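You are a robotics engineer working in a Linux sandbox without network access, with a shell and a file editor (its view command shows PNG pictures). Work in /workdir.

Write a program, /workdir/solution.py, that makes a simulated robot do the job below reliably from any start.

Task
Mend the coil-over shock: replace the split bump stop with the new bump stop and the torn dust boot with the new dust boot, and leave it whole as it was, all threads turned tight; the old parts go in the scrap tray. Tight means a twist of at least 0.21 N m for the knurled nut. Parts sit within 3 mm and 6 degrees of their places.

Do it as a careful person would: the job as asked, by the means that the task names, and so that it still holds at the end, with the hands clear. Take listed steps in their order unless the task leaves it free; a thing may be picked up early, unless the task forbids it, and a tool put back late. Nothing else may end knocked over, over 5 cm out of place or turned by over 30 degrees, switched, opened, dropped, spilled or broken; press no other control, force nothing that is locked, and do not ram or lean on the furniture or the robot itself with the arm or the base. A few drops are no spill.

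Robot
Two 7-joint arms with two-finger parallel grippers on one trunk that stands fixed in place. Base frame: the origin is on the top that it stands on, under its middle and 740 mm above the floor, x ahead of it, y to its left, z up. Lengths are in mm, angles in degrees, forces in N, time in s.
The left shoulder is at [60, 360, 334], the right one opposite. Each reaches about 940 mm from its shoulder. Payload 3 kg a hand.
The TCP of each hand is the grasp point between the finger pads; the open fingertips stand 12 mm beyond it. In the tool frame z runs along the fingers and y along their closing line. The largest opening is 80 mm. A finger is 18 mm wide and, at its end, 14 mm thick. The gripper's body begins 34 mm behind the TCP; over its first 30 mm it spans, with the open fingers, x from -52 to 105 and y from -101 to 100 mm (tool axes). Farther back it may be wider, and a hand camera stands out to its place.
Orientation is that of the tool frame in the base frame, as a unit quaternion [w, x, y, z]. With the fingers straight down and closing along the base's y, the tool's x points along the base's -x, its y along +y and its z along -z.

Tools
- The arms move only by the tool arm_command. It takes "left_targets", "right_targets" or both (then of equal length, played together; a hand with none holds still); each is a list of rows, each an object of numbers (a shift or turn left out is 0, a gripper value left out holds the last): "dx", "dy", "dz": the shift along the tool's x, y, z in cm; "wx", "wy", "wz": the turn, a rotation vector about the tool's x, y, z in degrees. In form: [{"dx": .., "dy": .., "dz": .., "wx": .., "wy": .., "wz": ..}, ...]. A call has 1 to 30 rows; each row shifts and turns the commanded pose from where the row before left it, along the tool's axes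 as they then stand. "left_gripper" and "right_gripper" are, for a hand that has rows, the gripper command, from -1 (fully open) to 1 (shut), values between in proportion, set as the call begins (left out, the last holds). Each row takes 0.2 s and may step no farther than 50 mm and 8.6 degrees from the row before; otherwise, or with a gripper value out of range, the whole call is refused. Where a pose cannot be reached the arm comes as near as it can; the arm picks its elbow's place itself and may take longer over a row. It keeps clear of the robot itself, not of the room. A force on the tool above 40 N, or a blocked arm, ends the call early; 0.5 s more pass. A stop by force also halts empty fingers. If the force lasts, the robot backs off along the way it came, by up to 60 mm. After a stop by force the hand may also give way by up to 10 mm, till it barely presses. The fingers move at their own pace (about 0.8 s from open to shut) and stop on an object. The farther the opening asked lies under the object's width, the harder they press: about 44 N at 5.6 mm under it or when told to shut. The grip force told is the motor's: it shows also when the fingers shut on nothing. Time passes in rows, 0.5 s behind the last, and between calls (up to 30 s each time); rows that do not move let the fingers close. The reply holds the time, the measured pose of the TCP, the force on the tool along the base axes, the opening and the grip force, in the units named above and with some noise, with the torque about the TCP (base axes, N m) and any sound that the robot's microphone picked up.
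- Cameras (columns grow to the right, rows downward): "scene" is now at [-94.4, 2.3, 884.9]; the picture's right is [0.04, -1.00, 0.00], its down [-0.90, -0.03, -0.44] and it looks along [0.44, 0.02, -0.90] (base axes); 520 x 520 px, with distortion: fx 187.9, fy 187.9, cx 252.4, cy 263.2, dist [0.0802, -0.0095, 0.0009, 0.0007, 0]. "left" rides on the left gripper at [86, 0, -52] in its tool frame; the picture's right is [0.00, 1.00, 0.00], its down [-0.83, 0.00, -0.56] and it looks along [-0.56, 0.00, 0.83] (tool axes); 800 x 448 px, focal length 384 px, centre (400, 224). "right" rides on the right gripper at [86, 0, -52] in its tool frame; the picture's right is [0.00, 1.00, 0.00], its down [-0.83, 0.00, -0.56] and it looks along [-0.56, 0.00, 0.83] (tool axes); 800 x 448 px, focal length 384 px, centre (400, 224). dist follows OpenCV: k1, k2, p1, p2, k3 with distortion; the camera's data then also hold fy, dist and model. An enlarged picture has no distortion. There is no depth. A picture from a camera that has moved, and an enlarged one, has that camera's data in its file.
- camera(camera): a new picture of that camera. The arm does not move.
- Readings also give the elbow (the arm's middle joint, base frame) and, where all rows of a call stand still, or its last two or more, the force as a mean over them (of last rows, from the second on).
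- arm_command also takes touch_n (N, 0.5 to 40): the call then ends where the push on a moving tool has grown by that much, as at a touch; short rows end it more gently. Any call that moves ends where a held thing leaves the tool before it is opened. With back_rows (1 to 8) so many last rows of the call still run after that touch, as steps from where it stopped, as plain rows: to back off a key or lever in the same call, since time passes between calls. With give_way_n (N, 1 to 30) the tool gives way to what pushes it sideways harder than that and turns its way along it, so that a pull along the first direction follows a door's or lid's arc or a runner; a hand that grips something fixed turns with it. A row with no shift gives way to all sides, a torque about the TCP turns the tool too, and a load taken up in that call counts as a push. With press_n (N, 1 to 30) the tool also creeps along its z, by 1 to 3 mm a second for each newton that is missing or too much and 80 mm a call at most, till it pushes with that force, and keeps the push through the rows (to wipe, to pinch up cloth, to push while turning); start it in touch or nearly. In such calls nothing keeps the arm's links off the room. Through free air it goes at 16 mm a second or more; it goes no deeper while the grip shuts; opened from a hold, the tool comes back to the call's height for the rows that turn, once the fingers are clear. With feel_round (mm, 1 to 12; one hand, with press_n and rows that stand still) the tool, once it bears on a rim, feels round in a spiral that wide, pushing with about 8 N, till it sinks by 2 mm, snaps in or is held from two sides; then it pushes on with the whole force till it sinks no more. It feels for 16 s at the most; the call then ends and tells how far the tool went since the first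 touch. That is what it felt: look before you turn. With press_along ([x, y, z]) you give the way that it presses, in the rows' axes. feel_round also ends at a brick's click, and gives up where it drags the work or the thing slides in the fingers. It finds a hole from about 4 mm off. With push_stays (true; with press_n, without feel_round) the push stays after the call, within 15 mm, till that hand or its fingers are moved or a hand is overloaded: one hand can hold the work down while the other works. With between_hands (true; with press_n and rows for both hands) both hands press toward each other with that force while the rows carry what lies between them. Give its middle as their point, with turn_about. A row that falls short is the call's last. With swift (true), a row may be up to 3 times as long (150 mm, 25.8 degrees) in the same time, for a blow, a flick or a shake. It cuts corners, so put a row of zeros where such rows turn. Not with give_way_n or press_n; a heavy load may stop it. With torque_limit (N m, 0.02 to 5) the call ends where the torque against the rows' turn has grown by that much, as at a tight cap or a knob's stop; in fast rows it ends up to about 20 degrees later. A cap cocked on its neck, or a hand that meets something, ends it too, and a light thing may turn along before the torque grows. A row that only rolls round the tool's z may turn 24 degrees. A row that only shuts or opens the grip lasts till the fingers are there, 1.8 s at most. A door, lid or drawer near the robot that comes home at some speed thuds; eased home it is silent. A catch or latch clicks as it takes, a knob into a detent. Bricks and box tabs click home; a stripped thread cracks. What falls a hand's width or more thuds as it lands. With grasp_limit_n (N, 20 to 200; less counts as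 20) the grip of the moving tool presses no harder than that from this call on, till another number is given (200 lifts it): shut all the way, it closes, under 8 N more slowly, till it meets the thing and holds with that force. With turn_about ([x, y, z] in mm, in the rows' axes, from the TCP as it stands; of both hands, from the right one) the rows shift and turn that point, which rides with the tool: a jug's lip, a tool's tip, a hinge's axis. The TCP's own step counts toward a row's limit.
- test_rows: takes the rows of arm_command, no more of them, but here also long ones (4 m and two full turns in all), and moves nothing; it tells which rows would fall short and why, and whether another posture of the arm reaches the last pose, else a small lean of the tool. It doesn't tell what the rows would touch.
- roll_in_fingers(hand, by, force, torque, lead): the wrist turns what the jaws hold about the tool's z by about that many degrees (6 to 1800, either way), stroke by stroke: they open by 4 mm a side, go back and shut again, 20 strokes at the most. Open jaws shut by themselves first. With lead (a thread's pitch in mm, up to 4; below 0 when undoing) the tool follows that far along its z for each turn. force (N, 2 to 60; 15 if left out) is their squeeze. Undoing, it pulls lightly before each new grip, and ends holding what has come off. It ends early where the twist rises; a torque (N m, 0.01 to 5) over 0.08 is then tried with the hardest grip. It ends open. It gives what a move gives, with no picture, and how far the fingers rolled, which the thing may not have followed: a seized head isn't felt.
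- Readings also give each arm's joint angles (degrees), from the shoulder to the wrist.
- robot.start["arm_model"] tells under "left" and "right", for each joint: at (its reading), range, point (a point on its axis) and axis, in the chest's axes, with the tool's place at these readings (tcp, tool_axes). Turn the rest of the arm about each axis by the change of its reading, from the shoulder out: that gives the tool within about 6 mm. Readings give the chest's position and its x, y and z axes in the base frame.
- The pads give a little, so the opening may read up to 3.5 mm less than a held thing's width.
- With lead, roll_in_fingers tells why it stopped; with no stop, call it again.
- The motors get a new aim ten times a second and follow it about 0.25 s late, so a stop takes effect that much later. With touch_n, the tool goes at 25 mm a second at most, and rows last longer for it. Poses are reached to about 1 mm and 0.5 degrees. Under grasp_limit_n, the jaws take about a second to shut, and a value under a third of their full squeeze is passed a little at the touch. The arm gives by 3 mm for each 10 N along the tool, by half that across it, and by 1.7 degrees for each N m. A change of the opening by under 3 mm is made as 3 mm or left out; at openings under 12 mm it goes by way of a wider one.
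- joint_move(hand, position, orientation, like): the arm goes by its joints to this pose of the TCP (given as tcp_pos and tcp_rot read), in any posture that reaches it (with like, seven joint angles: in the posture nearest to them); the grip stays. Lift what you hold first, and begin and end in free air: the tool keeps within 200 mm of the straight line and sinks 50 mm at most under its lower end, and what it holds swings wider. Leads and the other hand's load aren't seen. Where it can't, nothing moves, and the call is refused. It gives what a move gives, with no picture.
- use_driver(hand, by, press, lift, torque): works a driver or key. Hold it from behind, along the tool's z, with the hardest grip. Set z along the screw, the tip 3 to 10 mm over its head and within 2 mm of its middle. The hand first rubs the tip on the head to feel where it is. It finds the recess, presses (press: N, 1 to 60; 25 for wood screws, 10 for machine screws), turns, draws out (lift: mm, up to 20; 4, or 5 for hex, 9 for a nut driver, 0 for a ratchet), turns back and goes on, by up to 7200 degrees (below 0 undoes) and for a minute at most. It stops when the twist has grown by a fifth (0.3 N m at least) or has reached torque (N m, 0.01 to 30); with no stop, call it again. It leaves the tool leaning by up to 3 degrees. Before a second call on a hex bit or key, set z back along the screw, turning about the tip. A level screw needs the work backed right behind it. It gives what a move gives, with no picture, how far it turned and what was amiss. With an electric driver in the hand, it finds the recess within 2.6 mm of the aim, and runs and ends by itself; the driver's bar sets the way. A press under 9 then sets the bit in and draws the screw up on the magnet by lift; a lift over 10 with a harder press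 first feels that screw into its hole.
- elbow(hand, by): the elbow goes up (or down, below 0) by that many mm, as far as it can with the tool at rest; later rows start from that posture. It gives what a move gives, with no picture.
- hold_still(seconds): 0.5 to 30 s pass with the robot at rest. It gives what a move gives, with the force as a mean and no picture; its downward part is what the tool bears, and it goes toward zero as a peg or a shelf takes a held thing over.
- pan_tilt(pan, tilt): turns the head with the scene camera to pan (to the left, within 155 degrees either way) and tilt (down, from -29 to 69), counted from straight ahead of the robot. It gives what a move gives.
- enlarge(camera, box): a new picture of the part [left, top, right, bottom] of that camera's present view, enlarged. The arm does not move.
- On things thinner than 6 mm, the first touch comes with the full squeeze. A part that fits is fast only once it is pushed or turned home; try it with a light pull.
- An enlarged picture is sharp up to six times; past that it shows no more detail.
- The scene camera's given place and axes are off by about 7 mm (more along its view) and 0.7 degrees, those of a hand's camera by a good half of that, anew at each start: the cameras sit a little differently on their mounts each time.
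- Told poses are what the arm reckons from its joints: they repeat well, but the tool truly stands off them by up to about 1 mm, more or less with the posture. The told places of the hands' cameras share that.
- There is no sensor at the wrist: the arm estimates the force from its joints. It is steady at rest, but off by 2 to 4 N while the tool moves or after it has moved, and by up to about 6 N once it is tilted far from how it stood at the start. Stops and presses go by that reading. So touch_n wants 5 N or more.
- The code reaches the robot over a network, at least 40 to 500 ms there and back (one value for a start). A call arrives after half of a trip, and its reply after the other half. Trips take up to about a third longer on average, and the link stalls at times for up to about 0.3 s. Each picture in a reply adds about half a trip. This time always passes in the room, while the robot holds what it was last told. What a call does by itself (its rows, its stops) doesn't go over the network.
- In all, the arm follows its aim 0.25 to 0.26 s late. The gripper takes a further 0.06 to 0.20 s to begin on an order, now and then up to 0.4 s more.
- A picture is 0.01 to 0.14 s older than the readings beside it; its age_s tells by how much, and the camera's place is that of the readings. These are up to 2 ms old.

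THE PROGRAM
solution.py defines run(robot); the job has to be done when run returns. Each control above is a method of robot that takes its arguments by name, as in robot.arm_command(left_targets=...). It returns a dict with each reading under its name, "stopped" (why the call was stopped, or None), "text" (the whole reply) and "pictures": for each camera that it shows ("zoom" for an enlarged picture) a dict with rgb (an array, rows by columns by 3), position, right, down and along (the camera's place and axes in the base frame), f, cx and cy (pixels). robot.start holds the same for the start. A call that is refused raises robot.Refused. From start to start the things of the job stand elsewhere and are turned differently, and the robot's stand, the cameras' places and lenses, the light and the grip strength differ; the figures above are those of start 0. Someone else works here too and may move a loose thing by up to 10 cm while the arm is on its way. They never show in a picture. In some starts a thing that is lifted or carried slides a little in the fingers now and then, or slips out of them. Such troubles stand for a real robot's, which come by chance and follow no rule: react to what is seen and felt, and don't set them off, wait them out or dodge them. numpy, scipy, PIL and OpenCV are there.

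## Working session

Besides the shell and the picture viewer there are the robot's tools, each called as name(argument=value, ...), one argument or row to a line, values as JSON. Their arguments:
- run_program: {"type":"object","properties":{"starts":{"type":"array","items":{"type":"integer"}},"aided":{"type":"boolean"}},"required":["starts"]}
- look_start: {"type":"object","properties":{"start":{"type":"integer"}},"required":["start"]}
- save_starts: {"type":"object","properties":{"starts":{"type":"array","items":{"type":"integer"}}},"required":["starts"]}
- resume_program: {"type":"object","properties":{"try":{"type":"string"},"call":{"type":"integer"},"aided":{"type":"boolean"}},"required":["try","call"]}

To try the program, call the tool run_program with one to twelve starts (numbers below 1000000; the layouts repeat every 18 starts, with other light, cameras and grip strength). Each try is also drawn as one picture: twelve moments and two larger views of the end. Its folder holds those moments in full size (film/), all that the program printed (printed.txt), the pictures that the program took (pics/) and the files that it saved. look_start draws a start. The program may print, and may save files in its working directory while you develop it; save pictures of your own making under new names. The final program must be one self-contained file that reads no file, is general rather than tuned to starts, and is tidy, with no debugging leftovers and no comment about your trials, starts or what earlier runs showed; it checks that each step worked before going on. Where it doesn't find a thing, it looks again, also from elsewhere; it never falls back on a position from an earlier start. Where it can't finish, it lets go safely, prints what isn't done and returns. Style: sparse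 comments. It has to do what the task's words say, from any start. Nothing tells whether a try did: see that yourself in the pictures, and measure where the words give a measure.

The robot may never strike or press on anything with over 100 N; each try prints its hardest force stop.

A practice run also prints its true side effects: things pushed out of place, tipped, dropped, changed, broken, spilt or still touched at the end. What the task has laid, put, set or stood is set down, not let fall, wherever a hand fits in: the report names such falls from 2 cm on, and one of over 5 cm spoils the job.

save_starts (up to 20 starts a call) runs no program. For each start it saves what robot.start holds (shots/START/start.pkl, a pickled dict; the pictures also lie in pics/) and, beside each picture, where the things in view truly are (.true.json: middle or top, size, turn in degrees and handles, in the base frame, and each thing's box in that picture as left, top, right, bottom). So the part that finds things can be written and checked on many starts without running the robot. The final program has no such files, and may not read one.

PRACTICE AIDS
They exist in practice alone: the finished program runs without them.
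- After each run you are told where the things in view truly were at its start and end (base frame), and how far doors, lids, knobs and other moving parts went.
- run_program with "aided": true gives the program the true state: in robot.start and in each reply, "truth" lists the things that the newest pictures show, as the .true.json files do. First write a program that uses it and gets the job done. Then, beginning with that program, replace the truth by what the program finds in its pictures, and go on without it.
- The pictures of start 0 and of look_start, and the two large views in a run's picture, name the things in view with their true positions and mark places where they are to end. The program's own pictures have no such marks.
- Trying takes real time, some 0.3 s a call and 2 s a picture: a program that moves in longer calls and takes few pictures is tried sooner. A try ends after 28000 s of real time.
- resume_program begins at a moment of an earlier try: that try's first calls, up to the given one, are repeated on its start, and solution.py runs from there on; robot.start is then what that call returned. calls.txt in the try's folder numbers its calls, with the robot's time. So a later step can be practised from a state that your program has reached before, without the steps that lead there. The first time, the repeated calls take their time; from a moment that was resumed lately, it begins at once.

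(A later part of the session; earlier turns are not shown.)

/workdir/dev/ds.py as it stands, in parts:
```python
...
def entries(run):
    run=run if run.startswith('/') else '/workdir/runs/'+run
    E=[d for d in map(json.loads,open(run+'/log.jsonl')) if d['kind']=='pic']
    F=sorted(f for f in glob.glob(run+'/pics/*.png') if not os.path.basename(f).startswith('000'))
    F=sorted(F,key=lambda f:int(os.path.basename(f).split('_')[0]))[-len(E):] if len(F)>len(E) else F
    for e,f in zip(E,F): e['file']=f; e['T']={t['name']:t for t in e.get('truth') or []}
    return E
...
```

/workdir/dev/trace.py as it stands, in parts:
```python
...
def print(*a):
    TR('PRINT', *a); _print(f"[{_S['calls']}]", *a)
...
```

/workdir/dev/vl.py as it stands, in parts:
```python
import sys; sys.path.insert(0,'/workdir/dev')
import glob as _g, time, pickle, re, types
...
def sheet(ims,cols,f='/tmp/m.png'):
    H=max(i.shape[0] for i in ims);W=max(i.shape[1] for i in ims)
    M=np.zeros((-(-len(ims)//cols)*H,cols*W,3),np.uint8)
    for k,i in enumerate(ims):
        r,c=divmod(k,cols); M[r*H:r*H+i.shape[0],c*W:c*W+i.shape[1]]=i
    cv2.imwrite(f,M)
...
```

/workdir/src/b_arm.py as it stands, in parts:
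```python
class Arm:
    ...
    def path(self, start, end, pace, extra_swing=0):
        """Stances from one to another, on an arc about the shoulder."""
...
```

run_program(
  starts=[2,3,4,5,6,7,8,10,11,12,13,14],
  aided=true,
)

```text
start 2: the program ran to its end; ended at 370 s after 186 calls; force stops 0; side effects: none; picture: runs/029_start2/film.png
truly, at the start (base frame, mm): new bump stop middle [294.0, -158.0, 13.0], turned -107.0 degrees; new dust boot middle [258.0, -394.0, 44.0], turned 56.0 degrees; coil spring middle [230.0, -50.0, 114.0], turned -90.0 degrees; spring top cap middle [230.0, -50.0, 169.0], turned -90.0 degrees; knurled nut middle [230.0, -50.0, 188.0], turned -90.0 degrees; w scrap top [327.0, 198.0, 4.0], turned -57.0 degrees; leaflet middle [469.0, -224.0, 133.0], turned -83.0 degrees
truly, at the end (base frame, mm): new bump stop middle [294.0, -158.0, 13.0], turned -107.0 degrees; new dust boot middle [258.0, -394.0, 44.0], turned 56.0 degrees; coil spring middle [343.0, 9.0, 29.0], turned -92.0 degrees; spring top cap middle [441.0, 341.0, 11.0], turned -86.0 degrees; knurled nut middle [223.0, -206.0, 8.0], turned -76.0 degrees; torn dust boot middle [229.0, -50.0, 106.0], turned -90.0 degrees; w scrap top [327.0, 198.0, 4.0], turned -57.0 degrees
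[108]    [108] heard: thud
[110] Trying again to take off the knurled nut: it slipped out of the fingers
[178]    [178] heard: thud
[180] Trying again to take off the coil spring: it slipped out of the fingers
[183] Stopped: cannot get at the coil spring. Not done: take off the coil spring; put the torn dust boot in the scrap tray; put the split bump stop in the scrap tray; fit the new bump stop; fit the new dust boot; fit the coil spring; fit the spring top cap; screw the knurled nut tight; check that the torn dust boot is in the scrap tray; check that the split bump stop is in the scrap tray
[186] calls 186 robot s 369.9 cpu s 32

start 3: the program ran to its end; ended at 763 s after 416 calls; force stops 0; side effects: w strut stop old was dropped, not set down; picture: runs/029_start3/film.png
truly, at the start (base frame, mm): new bump stop middle [277.0, -269.0, 13.0], turned -158.0 degrees; new dust boot middle [132.0, -65.0, 44.0], turned -141.0 degrees; coil spring middle [330.0, 0.0, 114.0], turned -90.0 degrees; spring top cap middle [330.0, 0.0, 169.0], turned -90.0 degrees; knurled nut middle [330.0, 0.0, 188.0], turned -90.0 degrees; torn dust boot middle [330.0, 0.0, 106.0], turned -90.0 degrees; w scrap top [296.0, 263.0, 4.0], turned -102.0 degrees; leaflet middle [587.0, -244.0, 133.0], turned -84.0 degrees
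truly, at the end (base frame, mm): 
[107]    [107] heard: thud
[109] Trying again to take off the knurled nut: it slipped out of the fingers
[122] Trying again to take off the spring top cap: it slipped out of the fingers
[141]    [141] heard: thud
[143] Trying again to take off the spring top cap: it slipped out of the fingers
[212]    [212] heard: thud
[214] Trying again to put the split bump stop in the scrap tray: it slipped out of the fingers
[220] Trying again to put the split bump stop in the scrap tray: it is not where it was
[237] Trying again to put the split bump stop in the scrap tray: it is not where it was
[288] Trying again to put the split bump stop in the scrap tray: it is not where it was
[344] Trying again to put the split bump stop in the scrap tray: it is not where it was
[368] Trying again to put the split bump stop in the scrap tray: it is not where it was
[411] Stopped: could not find the split bump stop. Not done: put the split bump stop in the scrap tray; fit the new bump stop; fit the new dust boot; fit the coil spring; fit the spring top cap; screw the knurled nut tight; check that the torn dust boot is in the scrap tray; check that the split bump stop is in the scrap tray
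[416] calls 416 robot s 763.3 cpu s 187

start 4: the program ran to its end; ended at 995 s after 419 calls; force stops 0; side effects: none; picture: runs/029_start4/film.png
truly, at the start (base frame, mm): new bump stop middle [457.0, 63.0, 13.0], turned 19.0 degrees; new dust boot middle [278.0, -192.0, 44.0], turned -31.0 degrees; coil spring middle [330.0, 0.0, 114.0], turned -90.0 degrees; spring top cap middle [330.0, 0.0, 169.0], turned -90.0 degrees; knurled nut middle [330.0, 0.0, 188.0], turned -90.0 degrees; torn dust boot middle [330.0, 0.0, 106.0], turned -90.0 degrees; w scrap top [433.0, 284.0, 4.0], turned -120.0 degrees; leaflet middle [601.0, -142.0, 133.0], turned -90.0 degrees; scrap tray middle [433.0, 284.0, 18.0], turned -120.0 degrees
truly, at the end (base frame, mm): new bump stop middle [457.0, 63.0, 13.0], turned 19.0 degrees; new dust boot middle [278.0, -192.0, 44.0], turned -31.0 degrees; coil spring middle [390.0, -164.0, 49.0], turned -95.0 degrees; spring top cap middle [150.0, -119.0, 11.0], turned -27.0 degrees; knurled nut middle [181.0, 2.0, 8.0], turned -115.0 degrees; split bump stop middle [330.0, 0.0, 125.0], turned -90.0 degrees; torn dust boot middle [522.0, 444.0, 25.0], turned -31.0 degrees; w scrap top [433.0, 284.0, 4.0], turned -120.0 degrees
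[199]    [199] heard: thud
[201] Trying again to put the torn dust boot in the scrap tray: it slipped out of the fingers
[212] Trying again to put the torn dust boot in the scrap tray: the fingers did not close on it
[234] Trying again to put the torn dust boot in the scrap tray: the fingers did not close on it
[261] Trying again to put the torn dust boot in the scrap tray: it slipped out of the fingers
[288] Trying again to put the torn dust boot in the scrap tray: it slipped out of the fingers
[312] Trying again to put the torn dust boot in the scrap tray: the fingers did not close on it
[320] Trying again to put the torn dust boot in the scrap tray: it is not where it was
[345] Trying again to put the torn dust boot in the scrap tray: the fingers did not close on it
[355] Trying again to put the torn dust boot in the scrap tray: it is not where it was
[380] Trying again to put the torn dust boot in the scrap tray: the fingers did not close on it
[388] Trying again to put the torn dust boot in the scrap tray: it is not where it was
[412] Trying again to put the torn dust boot in the scrap tray: the fingers did not close on it
[414] Stopped: too many attempts to put the torn dust boot in the scrap tray. Not done: put the torn dust boot in the scrap tray; put the split bump stop in the scrap tray; fit the new bump stop; fit the new dust boot; fit the coil spring; fit the spring top cap; screw the knurled nut tight; check that the torn dust boot is in the scrap tray; check that the split bump stop is in the scrap tray
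[419] calls 419 robot s 994.8 cpu s 282

start 5: the program ran to its end; ended at 746 s after 491 calls; force stops 0; side effects: w strut stop old was dropped, not set down; w strut nut was dropped, not set down; w strut mount was dropped, not set down; picture: runs/029_start5/film.png
truly, at the start (base frame, mm): new bump stop middle [214.0, -341.0, 13.0], turned -20.0 degrees; new dust boot middle [311.0, -220.0, 44.0], turned -64.0 degrees; coil spring middle [280.0, -50.0, 114.0], turned -90.0 degrees; spring top cap middle [280.0, -50.0, 169.0], turned -90.0 degrees; knurled nut middle [280.0, -50.0, 188.0], turned -90.0 degrees; w scrap top [225.0, 117.0, 4.0], turned -54.0 degrees; leaflet middle [525.0, -234.0, 133.0], turned -100.0 degrees
truly, at the end (base frame, mm): new dust boot middle [280.0, -50.0, 106.0], turned -62.0 degrees; coil spring middle [280.0, -49.0, 114.0], turned -90.0 degrees; spring top cap middle [280.0, -50.0, 168.0], turned 131.0 degrees; knurled nut middle [280.0, -50.0, 187.0], turned 21.0 degrees; split bump stop middle [233.0, 107.0, 19.0], turned -129.0 degrees; torn dust boot middle [174.0, 129.0, 48.0], turned -92.0 degrees; w scrap top [224.0, 116.0, 4.0], turned -54.0 degrees
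[131]    [131] heard: thud
[133] Trying again to take off the spring top cap: it slipped out of the fingers
[201]    [201] heard: thud
[203] Trying again to put the split bump stop in the scrap tray: it slipped out of the fingers
[229] Trying again to put the split bump stop in the scrap tray: it is not where it was set down
[323]    [323] heard: thud
[325] Trying again to fit the spring top cap: it slipped out of the fingers
[364]    [364] heard: thud
[366] Trying again to screw the knurled nut tight: it slipped out of the fingers
[491] Done: the shock has its new bump stop and dust boot, and the old ones are in the scrap tray.
[491] calls 491 robot s 739.9 cpu s 79

start 6: the program ran to its end; ended at 353 s after 205 calls; force stops 0; side effects: none; picture: runs/029_start6/film.png
truly, at the start (base frame, mm): new bump stop middle [416.0, -87.0, 13.0], turned 127.0 degrees; new dust boot middle [303.0, -270.0, 44.0], turned -110.0 degrees; coil spring middle [330.0, 0.0, 114.0], turned -90.0 degrees; spring top cap middle [330.0, 0.0, 169.0], turned -90.0 degrees; knurled nut middle [330.0, 0.0, 188.0], turned -90.0 degrees; torn dust boot middle [330.0, 0.0, 106.0], turned -90.0 degrees; w scrap top [241.0, 262.0, 4.0], turned -91.0 degrees; leaflet middle [596.0, -250.0, 133.0], turned -86.0 degrees
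truly, at the end (base frame, mm): new bump stop middle [416.0, -87.0, 13.0], turned 127.0 degrees; new dust boot middle [303.0, -270.0, 44.0], turned -110.0 degrees; coil spring middle [479.0, 89.0, 49.0], turned -90.0 degrees; spring top cap middle [181.0, -91.0, 11.0], turned -122.0 degrees; knurled nut middle [177.0, 68.0, 8.0], turned -103.0 degrees; split bump stop middle [330.0, 0.0, 125.0], turned -89.0 degrees; torn dust boot middle [268.0, 222.0, 48.0], turned -32.0 degrees; w scrap top [241.0, 261.0, 4.0], turned -91.0 degrees
[108]    [108] heard: thud
[110] Trying again to take off the knurled nut: it slipped out of the fingers
[198] Stopped: there is no room to set the split bump stop down. Not done: put the split bump stop in the scrap tray; fit the new bump stop; fit the new dust boot; fit the coil spring; fit the spring top cap; screw the knurled nut tight; check that the torn dust boot is in the scrap tray; check that the split bump stop is in the scrap tray
[202] While letting go: it slipped out of the fingers
[205] calls 205 robot s 352.4 cpu s 26

start 7: the program ran to its end; ended at 723 s after 403 calls; force stops 0; side effects: none; picture: runs/029_start7/film.png
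truly, at the start (base frame, mm): new bump stop middle [295.0, -267.0, 13.0], turned 86.0 degrees; new dust boot middle [376.0, -211.0, 44.0], turned -62.0 degrees; coil spring middle [330.0, 0.0, 114.0], turned -90.0 degrees; spring top cap middle [330.0, 0.0, 169.0], turned -90.0 degrees; knurled nut middle [330.0, 0.0, 188.0], turned -90.0 degrees; torn dust boot middle [330.0, 0.0, 106.0], turned -90.0 degrees; w scrap top [450.0, 291.0, 4.0], turned -130.0 degrees; leaflet middle [603.0, -178.0, 133.0], turned -92.0 degrees
truly, at the end (base frame, mm): new bump stop middle [295.0, -267.0, 13.0], turned 86.0 degrees; new dust boot middle [376.0, -211.0, 44.0], turned -62.0 degrees; coil spring middle [540.0, 135.0, 49.0], turned -53.0 degrees; spring top cap middle [197.0, -135.0, 11.0], turned -92.0 degrees; knurled nut middle [181.0, -2.0, 8.0], turned -126.0 degrees; split bump stop middle [330.0, 0.0, 125.0], turned -90.0 degrees; torn dust boot middle [353.0, 139.0, 25.0], turned -30.0 degrees; w scrap top [450.0, 291.0, 4.0], turned -130.0 degrees
[182]    [182] heard: thud
[184] Trying again to put the torn dust boot in the scrap tray: it slipped out of the fingers
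[198] Trying again to put the torn dust boot in the scrap tray: it slipped out of the fingers
[212] Trying again to put the torn dust boot in the scrap tray: it slipped out of the fingers
[226] Trying again to put the torn dust boot in the scrap tray: it slipped out of the fingers
[240] Trying again to put the torn dust boot in the scrap tray: it slipped out of the fingers
[251] Trying again to put the torn dust boot in the scrap tray: the fingers did not close on it
[276] Trying again to put the torn dust boot in the scrap tray: it slipped out of the fingers
[304] Trying again to put the torn dust boot in the scrap tray: the fingers did not close on it
[329] Trying again to put the torn dust boot in the scrap tray: it slipped out of the fingers
[358] Trying again to put the torn dust boot in the scrap tray: it slipped out of the fingers
[376] Trying again to put the torn dust boot in the scrap tray: it is not where it was
[397] Trying again to put the torn dust boot in the scrap tray: it slipped out of the fingers
[399] Stopped: too many attempts to put the torn dust boot in the scrap tray. Not done: put the torn dust boot in the scrap tray; put the split bump stop in the scrap tray; fit the new bump stop; fit the new dust boot; fit the coil spring; fit the spring top cap; screw the knurled nut tight; check that the torn dust boot is in the scrap tray; check that the split bump stop is in the scrap tray
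[403] calls 403 robot s 723.4 cpu s 212

start 8: the program ran to its end; ended at 719 s after 370 calls; force stops 0; side effects: none; picture: runs/029_start8/film.png
truly, at the start (base frame, mm): new bump stop middle [426.0, -296.0, 13.0], turned -108.0 degrees; new dust boot middle [376.0, -146.0, 44.0], turned 48.0 degrees; coil spring middle [330.0, 0.0, 114.0], turned -90.0 degrees; spring top cap middle [330.0, 0.0, 169.0], turned -90.0 degrees; knurled nut middle [330.0, 0.0, 188.0], turned -90.0 degrees; torn dust boot middle [330.0, 0.0, 106.0], turned -90.0 degrees; w scrap top [362.0, 304.0, 4.0], turned -108.0 degrees; leaflet middle [586.0, -95.0, 133.0], turned -93.0 degrees
truly, at the end (base frame, mm): new bump stop middle [426.0, -296.0, 13.0], turned -108.0 degrees; new dust boot middle [376.0, -146.0, 44.0], turned 48.0 degrees; coil spring middle [540.0, 240.0, 49.0], turned -36.0 degrees; spring top cap middle [238.0, -166.0, 11.0], turned -78.0 degrees; knurled nut middle [181.0, 2.0, 8.0], turned -117.0 degrees; split bump stop middle [330.0, 0.0, 125.0], turned -90.0 degrees; torn dust boot middle [405.0, 9.0, 44.0], turned 19.0 degrees; w scrap top [362.0, 304.0, 4.0], turned -108.0 degrees
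[135]    [135] heard: thud
[137] Trying again to take off the spring top cap: it slipped out of the fingers
[162]    [162] heard: thud
[164] Trying again to take off the coil spring: it slipped out of the fingers
[216]    [216] heard: thud
[218] Trying again to put the torn dust boot in the scrap tray: it slipped out of the fingers
[243] Trying again to put the torn dust boot in the scrap tray: the fingers did not close on it
[254] Trying again to put the torn dust boot in the scrap tray: the fingers did not close on it
[268] Trying again to put the torn dust boot in the scrap tray: it slipped out of the fingers
[282] Trying again to put the torn dust boot in the scrap tray: it slipped out of the fingers
[293] Trying again to put the torn dust boot in the scrap tray: the fingers did not close on it
[307] Trying again to put the torn dust boot in the scrap tray: it slipped out of the fingers
[318] Trying again to put the torn dust boot in the scrap tray: the fingers did not close on it
[329] Trying again to put the torn dust boot in the scrap tray: the fingers did not close on it
[340] Trying again to put the torn dust boot in the scrap tray: the fingers did not close on it
[351] Trying again to put the torn dust boot in the scrap tray: the fingers did not close on it
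[365] Trying again to put the torn dust boot in the scrap tray: it slipped out of the fingers
[367] Stopped: too many attempts to put the torn dust boot in the scrap tray. Not done: put the torn dust boot in the scrap tray; put the split bump stop in the scrap tray; fit the new bump stop; fit the new dust boot; fit the coil spring; fit the spring top cap; screw the knurled nut tight; check that the torn dust boot is in the scrap tray; check that the split bump stop is in the scrap tray
[370] calls 370 robot s 719.0 cpu s 185

start 10: the program ran to its end; ended at 236 s after 115 calls; force stops 0; side effects: none; picture: runs/029_start10/film.png
truly, at the start (base frame, mm): new bump stop middle [322.0, -408.0, 13.0], turned 90.0 degrees; new dust boot middle [311.0, -123.0, 44.0], turned 152.0 degrees; coil spring middle [330.0, 0.0, 114.0], turned -90.0 degrees; spring top cap middle [330.0, 0.0, 169.0], turned -90.0 degrees; knurled nut middle [330.0, 0.0, 188.0], turned -90.0 degrees; torn dust boot middle [330.0, 0.0, 106.0], turned -90.0 degrees; w scrap top [256.0, 235.0, 4.0], turned -60.0 degrees; leaflet middle [536.0, -269.0, 133.0], turned -102.0 degrees
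truly, at the end (base frame, mm): new bump stop middle [322.0, -408.0, 13.0], turned 90.0 degrees; new dust boot middle [311.0, -123.0, 44.0], turned 152.0 degrees; coil spring middle [330.0, 0.0, 114.0], turned -90.0 degrees; spring top cap middle [330.0, 0.0, 169.0], turned -90.0 degrees; knurled nut middle [277.0, -2.0, 15.0], turned 169.0 degrees; torn dust boot middle [330.0, 0.0, 106.0], turned -90.0 degrees; w scrap top [256.0, 235.0, 4.0], turned -60.0 degrees
[107]    [107] heard: thud
[109] Trying again to take off the knurled nut: it slipped out of the fingers
[112] Stopped: cannot get at the knurled nut. Not done: take off the knurled nut; take off the spring top cap; take off the coil spring; put the torn dust boot in the scrap tray; put the split bump stop in the scrap tray; fit the new bump stop; fit the new dust boot; fit the coil spring; fit the spring top cap; screw the knurled nut tight; check that the torn dust boot is in the scrap tray; check that the split bump stop is in the scrap tray
[115] calls 115 robot s 235.9 cpu s 17

start 11: the program ran to its end; ended at 244 s after 123 calls; force stops 0; side effects: none; picture: runs/029_start11/film.png
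truly, at the start (base frame, mm): new bump stop middle [426.0, 144.0, 13.0], turned -11.0 degrees; new dust boot middle [329.0, -145.0, 44.0], turned -166.0 degrees; coil spring middle [330.0, 100.0, 114.0], turned -90.0 degrees; spring top cap middle [330.0, 100.0, 169.0], turned -90.0 degrees; knurled nut middle [330.0, 100.0, 188.0], turned -90.0 degrees; torn dust boot middle [330.0, 100.0, 106.0], turned -90.0 degrees; w scrap top [343.0, 288.0, 4.0], turned -98.0 degrees; leaflet middle [573.0, -95.0, 133.0], turned -87.0 degrees; scrap tray middle [343.0, 288.0, 18.0], turned -98.0 degrees
truly, at the end (base frame, mm): new bump stop middle [426.0, 144.0, 13.0], turned -11.0 degrees; new dust boot middle [329.0, -145.0, 44.0], turned -166.0 degrees; coil spring middle [330.0, 100.0, 114.0], turned -90.0 degrees; spring top cap middle [330.0, 100.0, 169.0], turned -90.0 degrees; knurled nut middle [273.0, 61.0, 13.0], turned -137.0 degrees; torn dust boot middle [330.0, 100.0, 106.0], turned -90.0 degrees; w scrap top [343.0, 288.0, 4.0], turned -98.0 degrees
[115]    [115] heard: thud
[117] Trying again to take off the knurled nut: it slipped out of the fingers
[120] Stopped: cannot get at the knurled nut. Not done: take off the knurled nut; take off the spring top cap; take off the coil spring; put the torn dust boot in the scrap tray; put the split bump stop in the scrap tray; fit the new bump stop; fit the new dust boot; fit the coil spring; fit the spring top cap; screw the knurled nut tight; check that the torn dust boot is in the scrap tray; check that the split bump stop is in the scrap tray
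[123] calls 123 robot s 243.7 cpu s 29

start 12: the program ran to its end; ended at 188 s after 115 calls; force stops 0; side effects: none; picture: runs/029_start12/film.png
truly, at the start (base frame, mm): new bump stop middle [293.0, -82.0, 13.0], turned 116.0 degrees; new dust boot middle [151.0, 28.0, 44.0], turned 71.0 degrees; coil spring middle [330.0, 100.0, 114.0], turned -90.0 degrees; spring top cap middle [330.0, 100.0, 169.0], turned -90.0 degrees; knurled nut middle [330.0, 100.0, 188.0], turned -90.0 degrees; torn dust boot middle [330.0, 100.0, 106.0], turned -90.0 degrees; w scrap top [387.0, 397.0, 4.0], turned -105.0 degrees; leaflet middle [603.0, -7.0, 133.0], turned -89.0 degrees
truly, at the end (base frame, mm): new bump stop middle [293.0, -82.0, 13.0], turned 116.0 degrees; new dust boot middle [151.0, 28.0, 44.0], turned 71.0 degrees; coil spring middle [330.0, 100.0, 114.0], turned -90.0 degrees; spring top cap middle [330.0, 100.0, 169.0], turned -90.0 degrees; knurled nut middle [324.0, 59.0, 18.0], turned -61.0 degrees; torn dust boot middle [330.0, 100.0, 106.0], turned -90.0 degrees; w scrap top [387.0, 397.0, 4.0], turned -105.0 degrees
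[107]    [107] heard: thud
[109] Trying again to take off the knurled nut: it slipped out of the fingers
[112] Stopped: cannot get at the knurled nut. Not done: take off the knurled nut; take off the spring top cap; take off the coil spring; put the torn dust boot in the scrap tray; put the split bump stop in the scrap tray; fit the new bump stop; fit the new dust boot; fit the coil spring; fit the spring top cap; screw the knurled nut tight; check that the torn dust boot is in the scrap tray; check that the split bump stop is in the scrap tray
[115] calls 115 robot s 188.2 cpu s 16

start 13: the program ran to its end; ended at 1203 s after 641 calls; force stops 0; side effects: none; picture: runs/029_start13/film.png
truly, at the start (base frame, mm): new bump stop middle [416.0, -55.0, 13.0], turned 105.0 degrees; new dust boot middle [247.0, 119.0, 44.0], turned -6.0 degrees; coil spring middle [330.0, 50.0, 114.0], turned -90.0 degrees; spring top cap middle [330.0, 50.0, 169.0], turned -90.0 degrees; knurled nut middle [330.0, 50.0, 188.0], turned -90.0 degrees; torn dust boot middle [330.0, 50.0, 106.0], turned -90.0 degrees; w scrap top [304.0, 252.0, 4.0], turned -90.0 degrees; leaflet middle [599.0, -211.0, 133.0], turned -90.0 degrees; scrap tray middle [304.0, 252.0, 18.0], turned -90.0 degrees
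truly, at the end (base frame, mm): new bump stop middle [330.0, 50.0, 125.0], turned 104.0 degrees; new dust boot middle [329.0, 50.0, 106.0], turned -12.0 degrees; coil spring middle [328.0, 50.0, 114.0], turned -11.0 degrees; spring top cap middle [329.0, 50.0, 168.0], turned 69.0 degrees; knurled nut middle [330.0, 50.0, 187.0], turned 116.0 degrees; split bump stop middle [299.0, 254.0, 17.0], turned 14.0 degrees; torn dust boot middle [333.0, 212.0, 48.0], turned -90.0 degrees; w scrap top [303.0, 252.0, 4.0], turned -90.0 degrees
[105]    [105] heard: thud
[107] Trying again to take off the knurled nut: it slipped out of the fingers
[154]    [154] heard: thud
[156] Trying again to take off the coil spring: it slipped out of the fingers
[183] Trying again to take off the coil spring: it is not where it was set down
[256]    [256] heard: thud
[258] Trying again to fit the new bump stop: it slipped out of the fingers
[368] Trying again to fit the spring top cap: it slipped out of the fingers
[435] Trying again to screw the knurled nut tight: it slipped out of the fingers
[641] Done: the shock has its new bump stop and dust boot, and the old ones are in the scrap tray.
[641] calls 641 robot s 1193.5 cpu s 146

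start 14: the program ran to its end; ended at 536 s after 342 calls; force stops 0; side effects: none; picture: runs/029_start14/film.png
truly, at the start (base frame, mm): new bump stop middle [222.0, 42.0, 13.0], turned -62.0 degrees; new dust boot middle [232.0, -94.0, 44.0], turned -101.0 degrees; coil spring middle [330.0, 100.0, 114.0], turned -90.0 degrees; spring top cap middle [330.0, 100.0, 169.0], turned -90.0 degrees; knurled nut middle [330.0, 100.0, 188.0], turned -90.0 degrees; torn dust boot middle [330.0, 100.0, 106.0], turned -90.0 degrees; w scrap top [403.0, 284.0, 4.0], turned -126.0 degrees; scrap tray middle [403.0, 284.0, 18.0], turned -126.0 degrees; leaflet middle [582.0, -94.0, 133.0], turned -93.0 degrees
truly, at the end (base frame, mm): new bump stop middle [222.0, 42.0, 13.0], turned -62.0 degrees; new dust boot middle [232.0, -94.0, 44.0], turned -101.0 degrees; coil spring middle [523.0, 431.0, 49.0], turned -38.0 degrees; spring top cap middle [343.0, -185.0, 11.0], turned -158.0 degrees; knurled nut middle [353.0, -39.0, 8.0], turned 21.0 degrees; split bump stop middle [215.0, -224.0, 19.0], turned -1.0 degrees; torn dust boot middle [166.0, -128.0, 50.0], turned -7.0 degrees; w scrap top [170.0, -175.0, 6.0], turned -46.0 degrees
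[109]    [109] heard: thud
[111] Trying again to take off the knurled nut: it slipped out of the fingers
[127]    [127] heard: thud
[129] Trying again to take off the spring top cap: it slipped out of the fingers
[220]    [220] heard: thud
[222] Trying again to put the split bump stop in the scrap tray: it slipped out of the fingers
[297] Trying again to put the split bump stop in the scrap tray: the place for it keeps changing
[327] Stopped: could not find the scrap tray. Not done: put the split bump stop in the scrap tray; fit the new bump stop; fit the new dust boot; fit the coil spring; fit the spring top cap; screw the knurled nut tight; check that the torn dust boot is in the scrap tray; check that the split bump stop is in the scrap tray
[342] calls 342 robot s 535.9 cpu s 123
```

```bash
cd /workdir; cat > dev/tr.sh <<'EOF'
# tr.sh run from to
awk -v a=$2 -v b=$3 '{n=substr($1,2)+0; if(n>=a&&n<=b) print}' /workdir/runs/$1/trace.txt | grep -v -E "PRINT  |cpu " | sed -e "s/truetilt/tt/; s/\['[a-z_', ]*'\] //; s/stopped in row//" | cut -c1-${4:-170}
EOF
sh dev/tr.sh 029_start5 198 240; echo; sh dev/tr.sh 029_start5 320 385 | grep -v choose_grip
```

```text
[198 298s]   hold split bump stop w 30.6 [-2.16, -0.8, 2.66] lean 42.48 at [279.0, -48.6, 218.3] tilt 0 err [0.0, 0.4, 0.3] tt 0
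[198 298s] set_down split bump stop
[198 298s]   choose_tray_spot split bump stop left [224.12, 118.06, 23.32, -25.9, 29.74] room 7.36 open 54
[199 300s] INJECT drop of split bump stop
[201 303s] heard: thud
[203 306s] PRINT Trying again to put the split bump stop in the scrap tray: it slipped out of the fingers
[205 308s] find split bump stop
[206 308s]   see split bump stop 0.59 OK at [225.1, 87.7, 17.0] tilt 180 err [0.1, 0.7, -0.0] tt 180
[206 308s] pick_up split bump stop
[206 308s]   choose_grip split bump stop left [225.06, 87.72, 20.0, -218.75, -20.0] room 4.63 open 54
[210 317s]   see split bump stop 0.59 OK at [224.3, 87.7, 17.0] tilt 180 err [-0.7, 0.7, -0.0] tt 180
[210 317s]   see torn dust boot 0.73 OK at [174.0, 129.0, 47.4] tilt 0 err [0.0, -0.0, -0.6] tt 0
[210 317s]   choose_grip split bump stop left [224.33, 87.69, 20.0, -218.87, -20.0] room 3.64 open 54
[212 320s]   see split bump stop 0.4 OK at [224.7, 88.1, 16.9] tilt 180 err [-0.3, 1.1, -0.1] tt 180
[212 320s]   choose_grip split bump stop left [224.67, 88.06, 20.0, -218.78, -20.0] room 3.67 open 54
[216 336s]   hold split bump stop w 27.6 [-0.51, -0.28, 3.8] lean 160.4 at [223.2, 89.1, 16.5] tilt 180 err [-1.8, 2.1, -0.5] tt 180
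[218 338s]   hold split bump stop w 27.6 [2.2, 0.1, 2.66] lean 160.41 at [225.1, 87.3, 42.1] tilt 180 err [1.1, 0.3, 0.1] tt 180
[218 338s] set_down split bump stop
[218 338s]   choose_tray_spot split bump stop left [226.91, 115.07, 22.23, -35.9, 35.0] room 4.98 open 54
[222 349s]   hold split bump stop w 27.6 [4.38, -0.37, 2.04] lean 160.35 at [222.8, 117.4, 132.2] tilt 125 err [-1.2, 1.4, 1.2] tt 125
[223 349s]   see torn dust boot 0.75 OK at [173.6, 129.4, 47.4] tilt 0 err [-0.4, 0.4, -0.6] tt 0
[223 349s]   tray True [223.37, 117.28, -0.08] 125.74 [224.0, 116.0, 4.0] -54.0
[225 351s]   hold split bump stop w 27.6 [3.99, -0.02, 2.25] lean 160.28 at [223.4, 118.2, 43.0] tilt 125 err [-1.6, 1.2, 1.0] tt 125
[226 353s] stop:  1 (left hand): the force on the tool changed by as much | scrap/set_down/lower/move
[229 355s]   see split bump stop 0.35 NO at [235.5, 107.5, 19.4] tilt 103 err [2.5, 0.5, 0.4] tt 90
[229 355s] PRINT Trying again to put the split bump stop in the scrap tray: it is not where it was set down
[231 370s] find split bump stop
[232 370s]   see split bump stop 0.53 OK at [233.1, 106.9, 20.2] tilt 97 err [0.1, -0.1, 1.2] tt 90
[232 370s] ===== fit the new bump stop
[232 370s] pick_up new bump stop
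[232 370s]   choose_grip new bump stop left [211.65, -336.81, 19.0, -157.71, -20.0] room 22.65 open 54
[236 385s]   see new bump stop 0.71 OK at [214.1, -340.5, 13.0] tilt 0 err [0.1, 0.5, -0.0] tt 0
[236 385s]   choose_grip new bump stop left [214.13, -340.54, 18.99, -12.58, 42.0] room 10.32 open 54
[240 396s]   see new bump stop 0.63 OK at [213.8, -340.5, 13.0] tilt 0 err [-0.2, 0.5, -0.0] tt 0
[240 396s]   see knurled nut 0.69 OK at [142.9, -139.8, 8.0] tilt 0 err [-0.1, 0.2, -0.0] tt 0
[240 396s]   choose_grip new bump stop left [213.81, -340.48, 18.98, -12.61, 42.0] room 10.39 open 54

[321 514s]   hold spring top cap w 57.0 [-0.5, -0.39, 7.52] lean 0.38 at [410.4, 67.0, 35.3] tilt 0 err [-0.6, -0.0, -0.7] tt 0
[321 514s] put_on spring top cap
[321 514s] INJECT drop of spring top cap
[323 517s] heard: thud
[325 519s] PRINT Trying again to fit the spring top cap: it slipped out of the fingers
[327 522s] find spring top cap
[328 522s]   see spring top cap 0.71 OK at [410.1, 66.7, 10.4] tilt 0 err [0.1, 0.7, -0.6] tt 0
[328 522s] pick_up spring top cap
[331 525s]   see spring top cap 0.71 OK at [409.9, 66.7, 10.4] tilt 0 err [-0.1, 0.7, -0.6] tt 0
[333 527s]   see spring top cap 0.78 OK at [409.8, 67.2, 10.3] tilt 0 err [-0.2, 1.2, -0.7] tt 0
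[337 532s]   hold spring top cap w 57.0 [-1.08, -0.24, 8.0] lean 0.49 at [410.5, 67.2, 10.1] tilt 0 err [-0.5, 0.2, -0.9] tt 0
[339 534s]   hold spring top cap w 57.0 [-0.92, -0.24, 8.04] lean 0.61 at [410.3, 66.8, 35.7] tilt 0 err [-0.7, 0.8, -0.3] tt 0
[339 534s] put_on spring top cap
[343 542s]   hold spring top cap w 57.0 [-2.42, -0.68, 8.42] lean 0.41 at [278.9, -49.0, 226.1] tilt 0 err [-1.1, 1.0, -0.9] tt 0
[345 543s]   hold spring top cap w 57.0 [-1.94, -0.46, 8.3] lean 0.36 at [280.8, -49.2, 207.6] tilt 0 err [-0.2, 0.8, -0.4] tt 0
[347 546s] stop:  1 (left hand): the force on the tool changed by as much | put_on/move
[349 550s] inspect spring top cap
[351 551s]   see spring top cap 0.77 OK at [279.8, -49.2, 167.8] tilt 0 err [-0.2, 0.8, -1.2] tt 0
[351 551s] ===== screw the knurled nut tight
[351 551s] pick_up knurled nut
[354 555s]   see knurled nut 0.74 OK at [143.5, -139.3, 8.0] tilt 0 err [0.5, 0.7, 0.0] tt 0
[356 557s]   see knurled nut 0.6 OK at [143.2, -139.3, 8.0] tilt 0 err [0.2, 0.7, 0.0] tt 0
[360 561s]   hold knurled nut w 29.4 [0.18, -0.52, 5.69] lean 0.15 at [143.5, -139.0, 7.8] tilt 0 err [-0.5, 1.0, -0.2] tt 0
[362 563s]   hold knurled nut w 29.4 [-1.23, -0.59, 6.35] lean 0.49 at [142.2, -138.6, 32.2] tilt 1 err [-1.8, 1.4, -0.8] tt 0
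[362 563s] screw_on knurled nut
[362 563s] INJECT drop of knurled nut
[364 566s] heard: thud
[366 568s] PRINT Trying again to screw the knurled nut tight: it slipped out of the fingers
[369 572s] find knurled nut
[370 572s]   see knurled nut 0.73 OK at [144.1, -138.2, 8.0] tilt 0 err [0.1, -0.2, 0.0] tt 0
[370 572s] pick_up knurled nut
[372 574s]   see knurled nut 0.74 OK at [144.1, -138.2, 8.0] tilt 0 err [0.1, -0.2, 0.0] tt 0
[374 576s]   see knurled nut 0.58 OK at [144.1, -137.9, 8.0] tilt 0 err [0.1, 0.1, -0.0] tt 0
[378 580s]   hold knurled nut w 29.4 [0.56, -0.76, 5.68] lean -0.14 at [144.6, -136.9, 8.1] tilt 0 err [0.6, 1.1, 0.1] tt 0
[380 582s]   hold knurled nut w 29.4 [-0.86, -0.38, 6.13] lean 0.24 at [142.9, -137.4, 32.5] tilt 0 err [-1.1, 0.6, -1.5] tt 0
[380 582s] screw_on knurled nut
[383 590s]   hold knurled nut w 29.4 [-0.9, 0.67, 7.24] lean 0.29 at [278.7, -48.6, 222.0] tilt 0 err [0.7, 1.4, -1.0] tt 0
[385 592s]   hold knurled nut w 29.4 [-0.6, 0.78, 6.9] lean 0.26 at [279.3, -49.7, 205.7] tilt 0 err [0.3, 1.3, -1.3] tt 0
```

```bash
cd /workdir; sh dev/tr.sh 029_start14 218 262; echo; sh dev/tr.sh 029_start7 180 215
```

```text
[218 326s] INJECT drop of split bump stop
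[220 329s] heard: thud
[222 332s] PRINT Trying again to put the split bump stop in the scrap tray: it slipped out of the fingers
[224 338s] find split bump stop
[225 338s]   see split bump stop 0.61 OK at [359.0, 233.9, 17.0] tilt 0 err [-1.0, -0.1, -0.0] tt 0
[225 338s] pick_up split bump stop
[225 338s]   choose_grip split bump stop left [359.02, 233.95, 21.0, -202.87, 0.0] room 2.23 open 54
[229 344s]   see split bump stop 0.67 OK at [358.8, 233.9, 17.0] tilt 0 err [-1.2, -0.1, 0.0] tt 0
[229 344s]   see new bump stop 0.79 OK at [221.3, 40.6, 13.0] tilt 0 err [-0.7, -1.4, -0.0] tt 0
[229 344s]   see torn dust boot 0.74 OK at [445.1, 295.4, 47.5] tilt 0 err [-0.9, -0.6, -0.5] tt 0
[229 344s]   choose_grip split bump stop left [358.85, 233.9, 21.01, -202.89, 0.0] room 2.14 open 54
[231 349s]   see split bump stop 0.65 OK at [358.7, 233.9, 17.1] tilt 0 err [-1.3, -0.1, 0.1] tt 0
[231 349s]   choose_grip split bump stop left [358.73, 233.9, 21.09, -202.9, 0.0] room 2.12 open 54
[235 358s]   hold split bump stop w 29.5 [-1.93, -0.02, 4.39] lean 0.35 at [357.3, 234.6, 16.5] tilt 0 err [-2.7, -0.4, -0.5] tt 0
[237 360s]   hold split bump stop w 29.5 [-2.53, -0.47, 4.71] lean 0.61 at [356.3, 235.2, 41.3] tilt 1 err [-2.7, 0.2, -0.7] tt 1
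[237 360s] set_down split bump stop
[237 360s]   choose_tray_spot split bump stop left [368.58, 238.7, 21.83, 48.9, 0.61] room 11.53 open 54
[242 372s]   hold split bump stop w 29.5 [-2.11, -1.57, 5.44] lean 1.17 at [370.8, 238.4, 126.2] tilt 1 err [1.8, 2.4, -1.8] tt 1
[243 372s]   tray False [402.58, 283.75, -0.0] 53.65 [420.0, 191.0, 113.0] 139.0
[246 377s] survey [329.09, 99.42, 0.29] 0.16 [756.46, 775.23, 0.03] 162.0 [578.31, -91.49, -0.02] -2.21
[252 377s]   see torn dust boot 0.33 NO at [468.8, 423.8, 47.2] tilt 141 err [179.8, -11.2, -416.8] tt 4
[252 377s]   choose_tray_spot split bump stop left [703.63, 793.99, 22.66, -16.2, 1.17] room 11.56 open 54
[256 393s]   hold split bump stop w 29.5 [-2.11, -2.71, 5.01] lean 1.32 at [704.0, 791.5, 127.3] tilt 1 err [2.0, -1.5, -1.7] tt 2
[257 393s]   tray False [756.46, 775.23, 0.03] 162.0 [682.0, 727.0, 114.0] 74.0
[262 400s] survey [329.09, 99.42, 0.29] 0.16 [758.41, 774.33, 0.04] 162.28 [578.48, -91.49, -0.03] -2.21

[180 255s] INJECT drop of torn dust boot
[182 258s] heard: thud
[184 260s] PRINT Trying again to put the torn dust boot in the scrap tray: it slipped out of the fingers
[186 263s] find torn dust boot
[187 263s]   see torn dust boot 0.67 OK at [400.2, 180.0, 43.5] tilt 0 err [-0.8, -1.0, -0.5] tt 0
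[187 263s] pick_up torn dust boot
[187 263s]   choose_grip torn dust boot left [400.18, 180.01, 73.01, -132.89, 43.0] room 29.97 open 66
[190 266s]   see torn dust boot 0.67 OK at [400.2, 180.2, 43.5] tilt 0 err [-0.8, -0.8, -0.5] tt 0
[190 266s]   see coil spring 0.61 OK at [540.1, 132.8, 48.8] tilt 0 err [0.1, -2.2, -0.2] tt 0
[190 266s]   choose_grip torn dust boot left [400.19, 180.16, 73.01, -132.87, 43.0] room 30.07 open 66
[192 269s]   see torn dust boot 0.66 OK at [400.0, 179.7, 43.5] tilt 0 err [-1.0, -1.3, -0.5] tt 0
[192 269s]   see coil spring 0.64 OK at [539.5, 132.6, 48.9] tilt 0 err [-0.5, -2.4, -0.1] tt 0
[192 269s]   choose_grip torn dust boot left [399.98, 179.7, 72.97, -132.95, 43.0] room 29.8 open 66
[196 274s]   hold torn dust boot w 35.6 [-24.16, 1.1, 24.19] lean 43.14 at [400.1, 178.8, 38.9] tilt 0 err [-0.9, -2.2, -5.1] tt 0
[198 276s] PRINT Trying again to put the torn dust boot in the scrap tray: it slipped out of the fingers
[200 283s] find torn dust boot
[201 283s]   see torn dust boot 0.71 OK at [395.1, 179.1, 43.5] tilt 0 err [-0.9, -1.9, -0.5] tt 0
[201 283s] pick_up torn dust boot
[201 283s]   choose_grip torn dust boot left [395.09, 179.07, 73.0, -133.37, 43.0] room 31.24 open 66
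[204 285s]   see torn dust boot 0.72 OK at [394.9, 179.3, 43.5] tilt 0 err [-1.1, -1.7, -0.5] tt 0
[204 285s]   see coil spring 0.65 OK at [539.4, 132.9, 48.8] tilt 0 err [-0.6, -2.1, -0.2] tt 0
[204 285s]   choose_grip torn dust boot left [394.9, 179.26, 73.0, -133.36, 43.0] room 31.45 open 66
[206 287s]   see torn dust boot 0.69 OK at [395.1, 179.3, 43.4] tilt 0 err [-0.9, -1.7, -0.6] tt 0
[206 287s]   see coil spring 0.68 OK at [539.7, 132.9, 48.8] tilt 0 err [-0.3, -2.1, -0.2] tt 0
[206 287s]   choose_grip torn dust boot left [395.12, 179.28, 72.92, -133.34, 43.0] room 31.34 open 66
[210 293s]   hold torn dust boot w 36.9 [-20.25, 0.0, 21.43] lean 43.12 at [395.4, 179.0, 43.4] tilt 0 err [-0.6, -1.0, -0.6] tt 0
[212 295s] PRINT Trying again to put the torn dust boot in the scrap tray: it slipped out of the fingers
[214 302s] find torn dust boot
[215 302s]   see torn dust boot 0.73 OK at [392.7, 178.9, 43.5] tilt 0 err [-0.3, -1.1, -0.5] tt 0
[215 302s] pick_up torn dust boot
[215 302s]   choose_grip torn dust boot left [392.65, 178.87, 73.01, -133.58, 43.0] room 32.28 open 66
```

```bash
cd /workdir; python3 - <<'EOF'
import json,glob
for r in sorted(glob.glob('runs/02[79]*')):
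    L=[json.loads(l) for l in open(r+'/log.jsonl')]; step=''; C=[]
    for d in L:
        if d['kind']=='pic': step=d['step']
        elif d.get('left_width') is not None: d['step']=step; C.append(d)
    n=0
    for i,d in enumerate(C):
        for h in('left','right'):
            if d['args'].get(h+'_gripper')==1 and 'torn' in d['step'] and n<3 and 'grasp' in d['where']:
                n+=1; print(r[5:],d['call'],d['where'][:8],round(d[h+'_tcp_pos'][2]),[(x[h+'_width'],x[h+'_gripper_force'],round(x[h+'_tcp_pos'][2])) for x in C[i:i+5]])
EOF
python3 - <<'EOF'
import sys; sys.path.insert(0,'/workdir/dev')
from vl import *
ims=[]
for r,cs in (('029_start14',(229,231,235,237,242)),('029_start7',(196,198)),('029_start2',(180,183)),('029_start10',(112,)),('029_start11',(120,)),('029_start12',(112,))):
    for e in entries(r):
        if e['call'] in cs:
            im=cv2.resize(cv2.imread(e['file']),None,fx=0.5,fy=0.5,interpolation=cv2.INTER_AREA); cv2.putText(im,f"{r} {e['call']}",(2,12),0,0.42,(255,0,255),1); ims.append(im)
sheet(ims,3)
EOF
```

```text
027_start0 180 take_off 136 [(40.5, 16.2, 136), (41.9, 23.6, 136), (43.5, 21.8, 278), (43.5, 21.9, 288), (43.5, 21.7, 288)]
027_start1 176 take_off 135 [(43.8, 22.4, 135), (44.3, 20.5, 278), (44.3, 20.8, 288), (29.3, 0.0, 288), (52.4, 0.1, 288)]
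027_start9 184 take_off 136 [(40.7, 19.4, 136), (42.2, 25.2, 136), (44.0, 22.5, 278), (44.0, 21.7, 288), (44.0, 21.8, 288)]
029_start13 206 take_off 135 [(42.6, 22.5, 135), (42.9, 21.9, 277), (42.9, 22.8, 288), (42.9, 22.3, 289), (42.9, 22.1, 188)]
029_start14 192 take_off 135 [(43.2, 25.1, 135), (43.9, 20.9, 277), (43.9, 20.9, 348), (43.9, 20.9, 348), (43.9, 21.0, 186)]
029_start3 183 take_off 134 [(42.1, 23.3, 134), (42.9, 21.3, 278), (42.9, 21.2, 289), (42.9, 21.3, 288), (42.9, 20.4, 288)]
029_start4 193 take_off 136 [(43.2, 21.8, 136), (43.8, 22.9, 279), (43.8, 22.5, 290), (43.8, 23.4, 289), (57.6, 0.1, 290)]
029_start4 212 pick_up/ 24 [(34.5, 14.2, 24), (51.9, 0.0, 24), (51.9, 0.0, 230), (51.9, 0.0, 228), (51.9, 0.0, 228)]
029_start4 234 pick_up/ 24 [(34.5, 9.5, 24), (52.2, 0.0, 24), (52.2, 0.0, 229), (52.2, 0.0, 228), (52.2, 0.1, 228)]
029_start5 173 take_off 135 [(43.0, 20.5, 135), (43.2, 21.9, 278), (43.2, 21.5, 289), (43.2, 21.5, 289), (43.2, 21.7, 188)]
029_start6 172 take_off 136 [(43.6, 22.1, 136), (43.8, 22.4, 278), (43.8, 22.7, 289), (43.8, 23.1, 288), (43.8, 23.0, 186)]
029_start7 176 take_off 135 [(42.9, 23.0, 135), (42.9, 20.9, 278), (42.9, 22.1, 289), (42.9, 22.0, 290), (58.0, 0.1, 289)]
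029_start7 195 pick_up/ 73 [(35.6, 17.7, 73), (30.9, 18.6, 98), (52.0, 0.1, 98), (52.0, 0.2, 229), (65.8, 0.1, 229)]
029_start7 209 pick_up/ 73 [(36.9, 13.7, 73), (31.7, 17.1, 97), (51.7, 0.1, 97), (51.7, 0.0, 229), (65.8, 0.2, 229)]
029_start8 210 take_off 136 [(42.6, 23.1, 136), (43.0, 20.1, 278), (43.0, 20.1, 290), (43.0, 20.0, 290), (58.0, 0.1, 291)]
029_start8 243 pick_up/ 72 [(35.0, 15.8, 72), (51.8, 0.1, 72), (51.8, 0.0, 229), (65.8, 0.0, 229), (65.8, 0.1, 215)]
029_start8 254 pick_up/ 73 [(32.9, 17.5, 73), (52.4, 0.1, 73), (52.4, 0.0, 229), (66.5, 0.1, 229), (66.5, 0.1, 215)]
```

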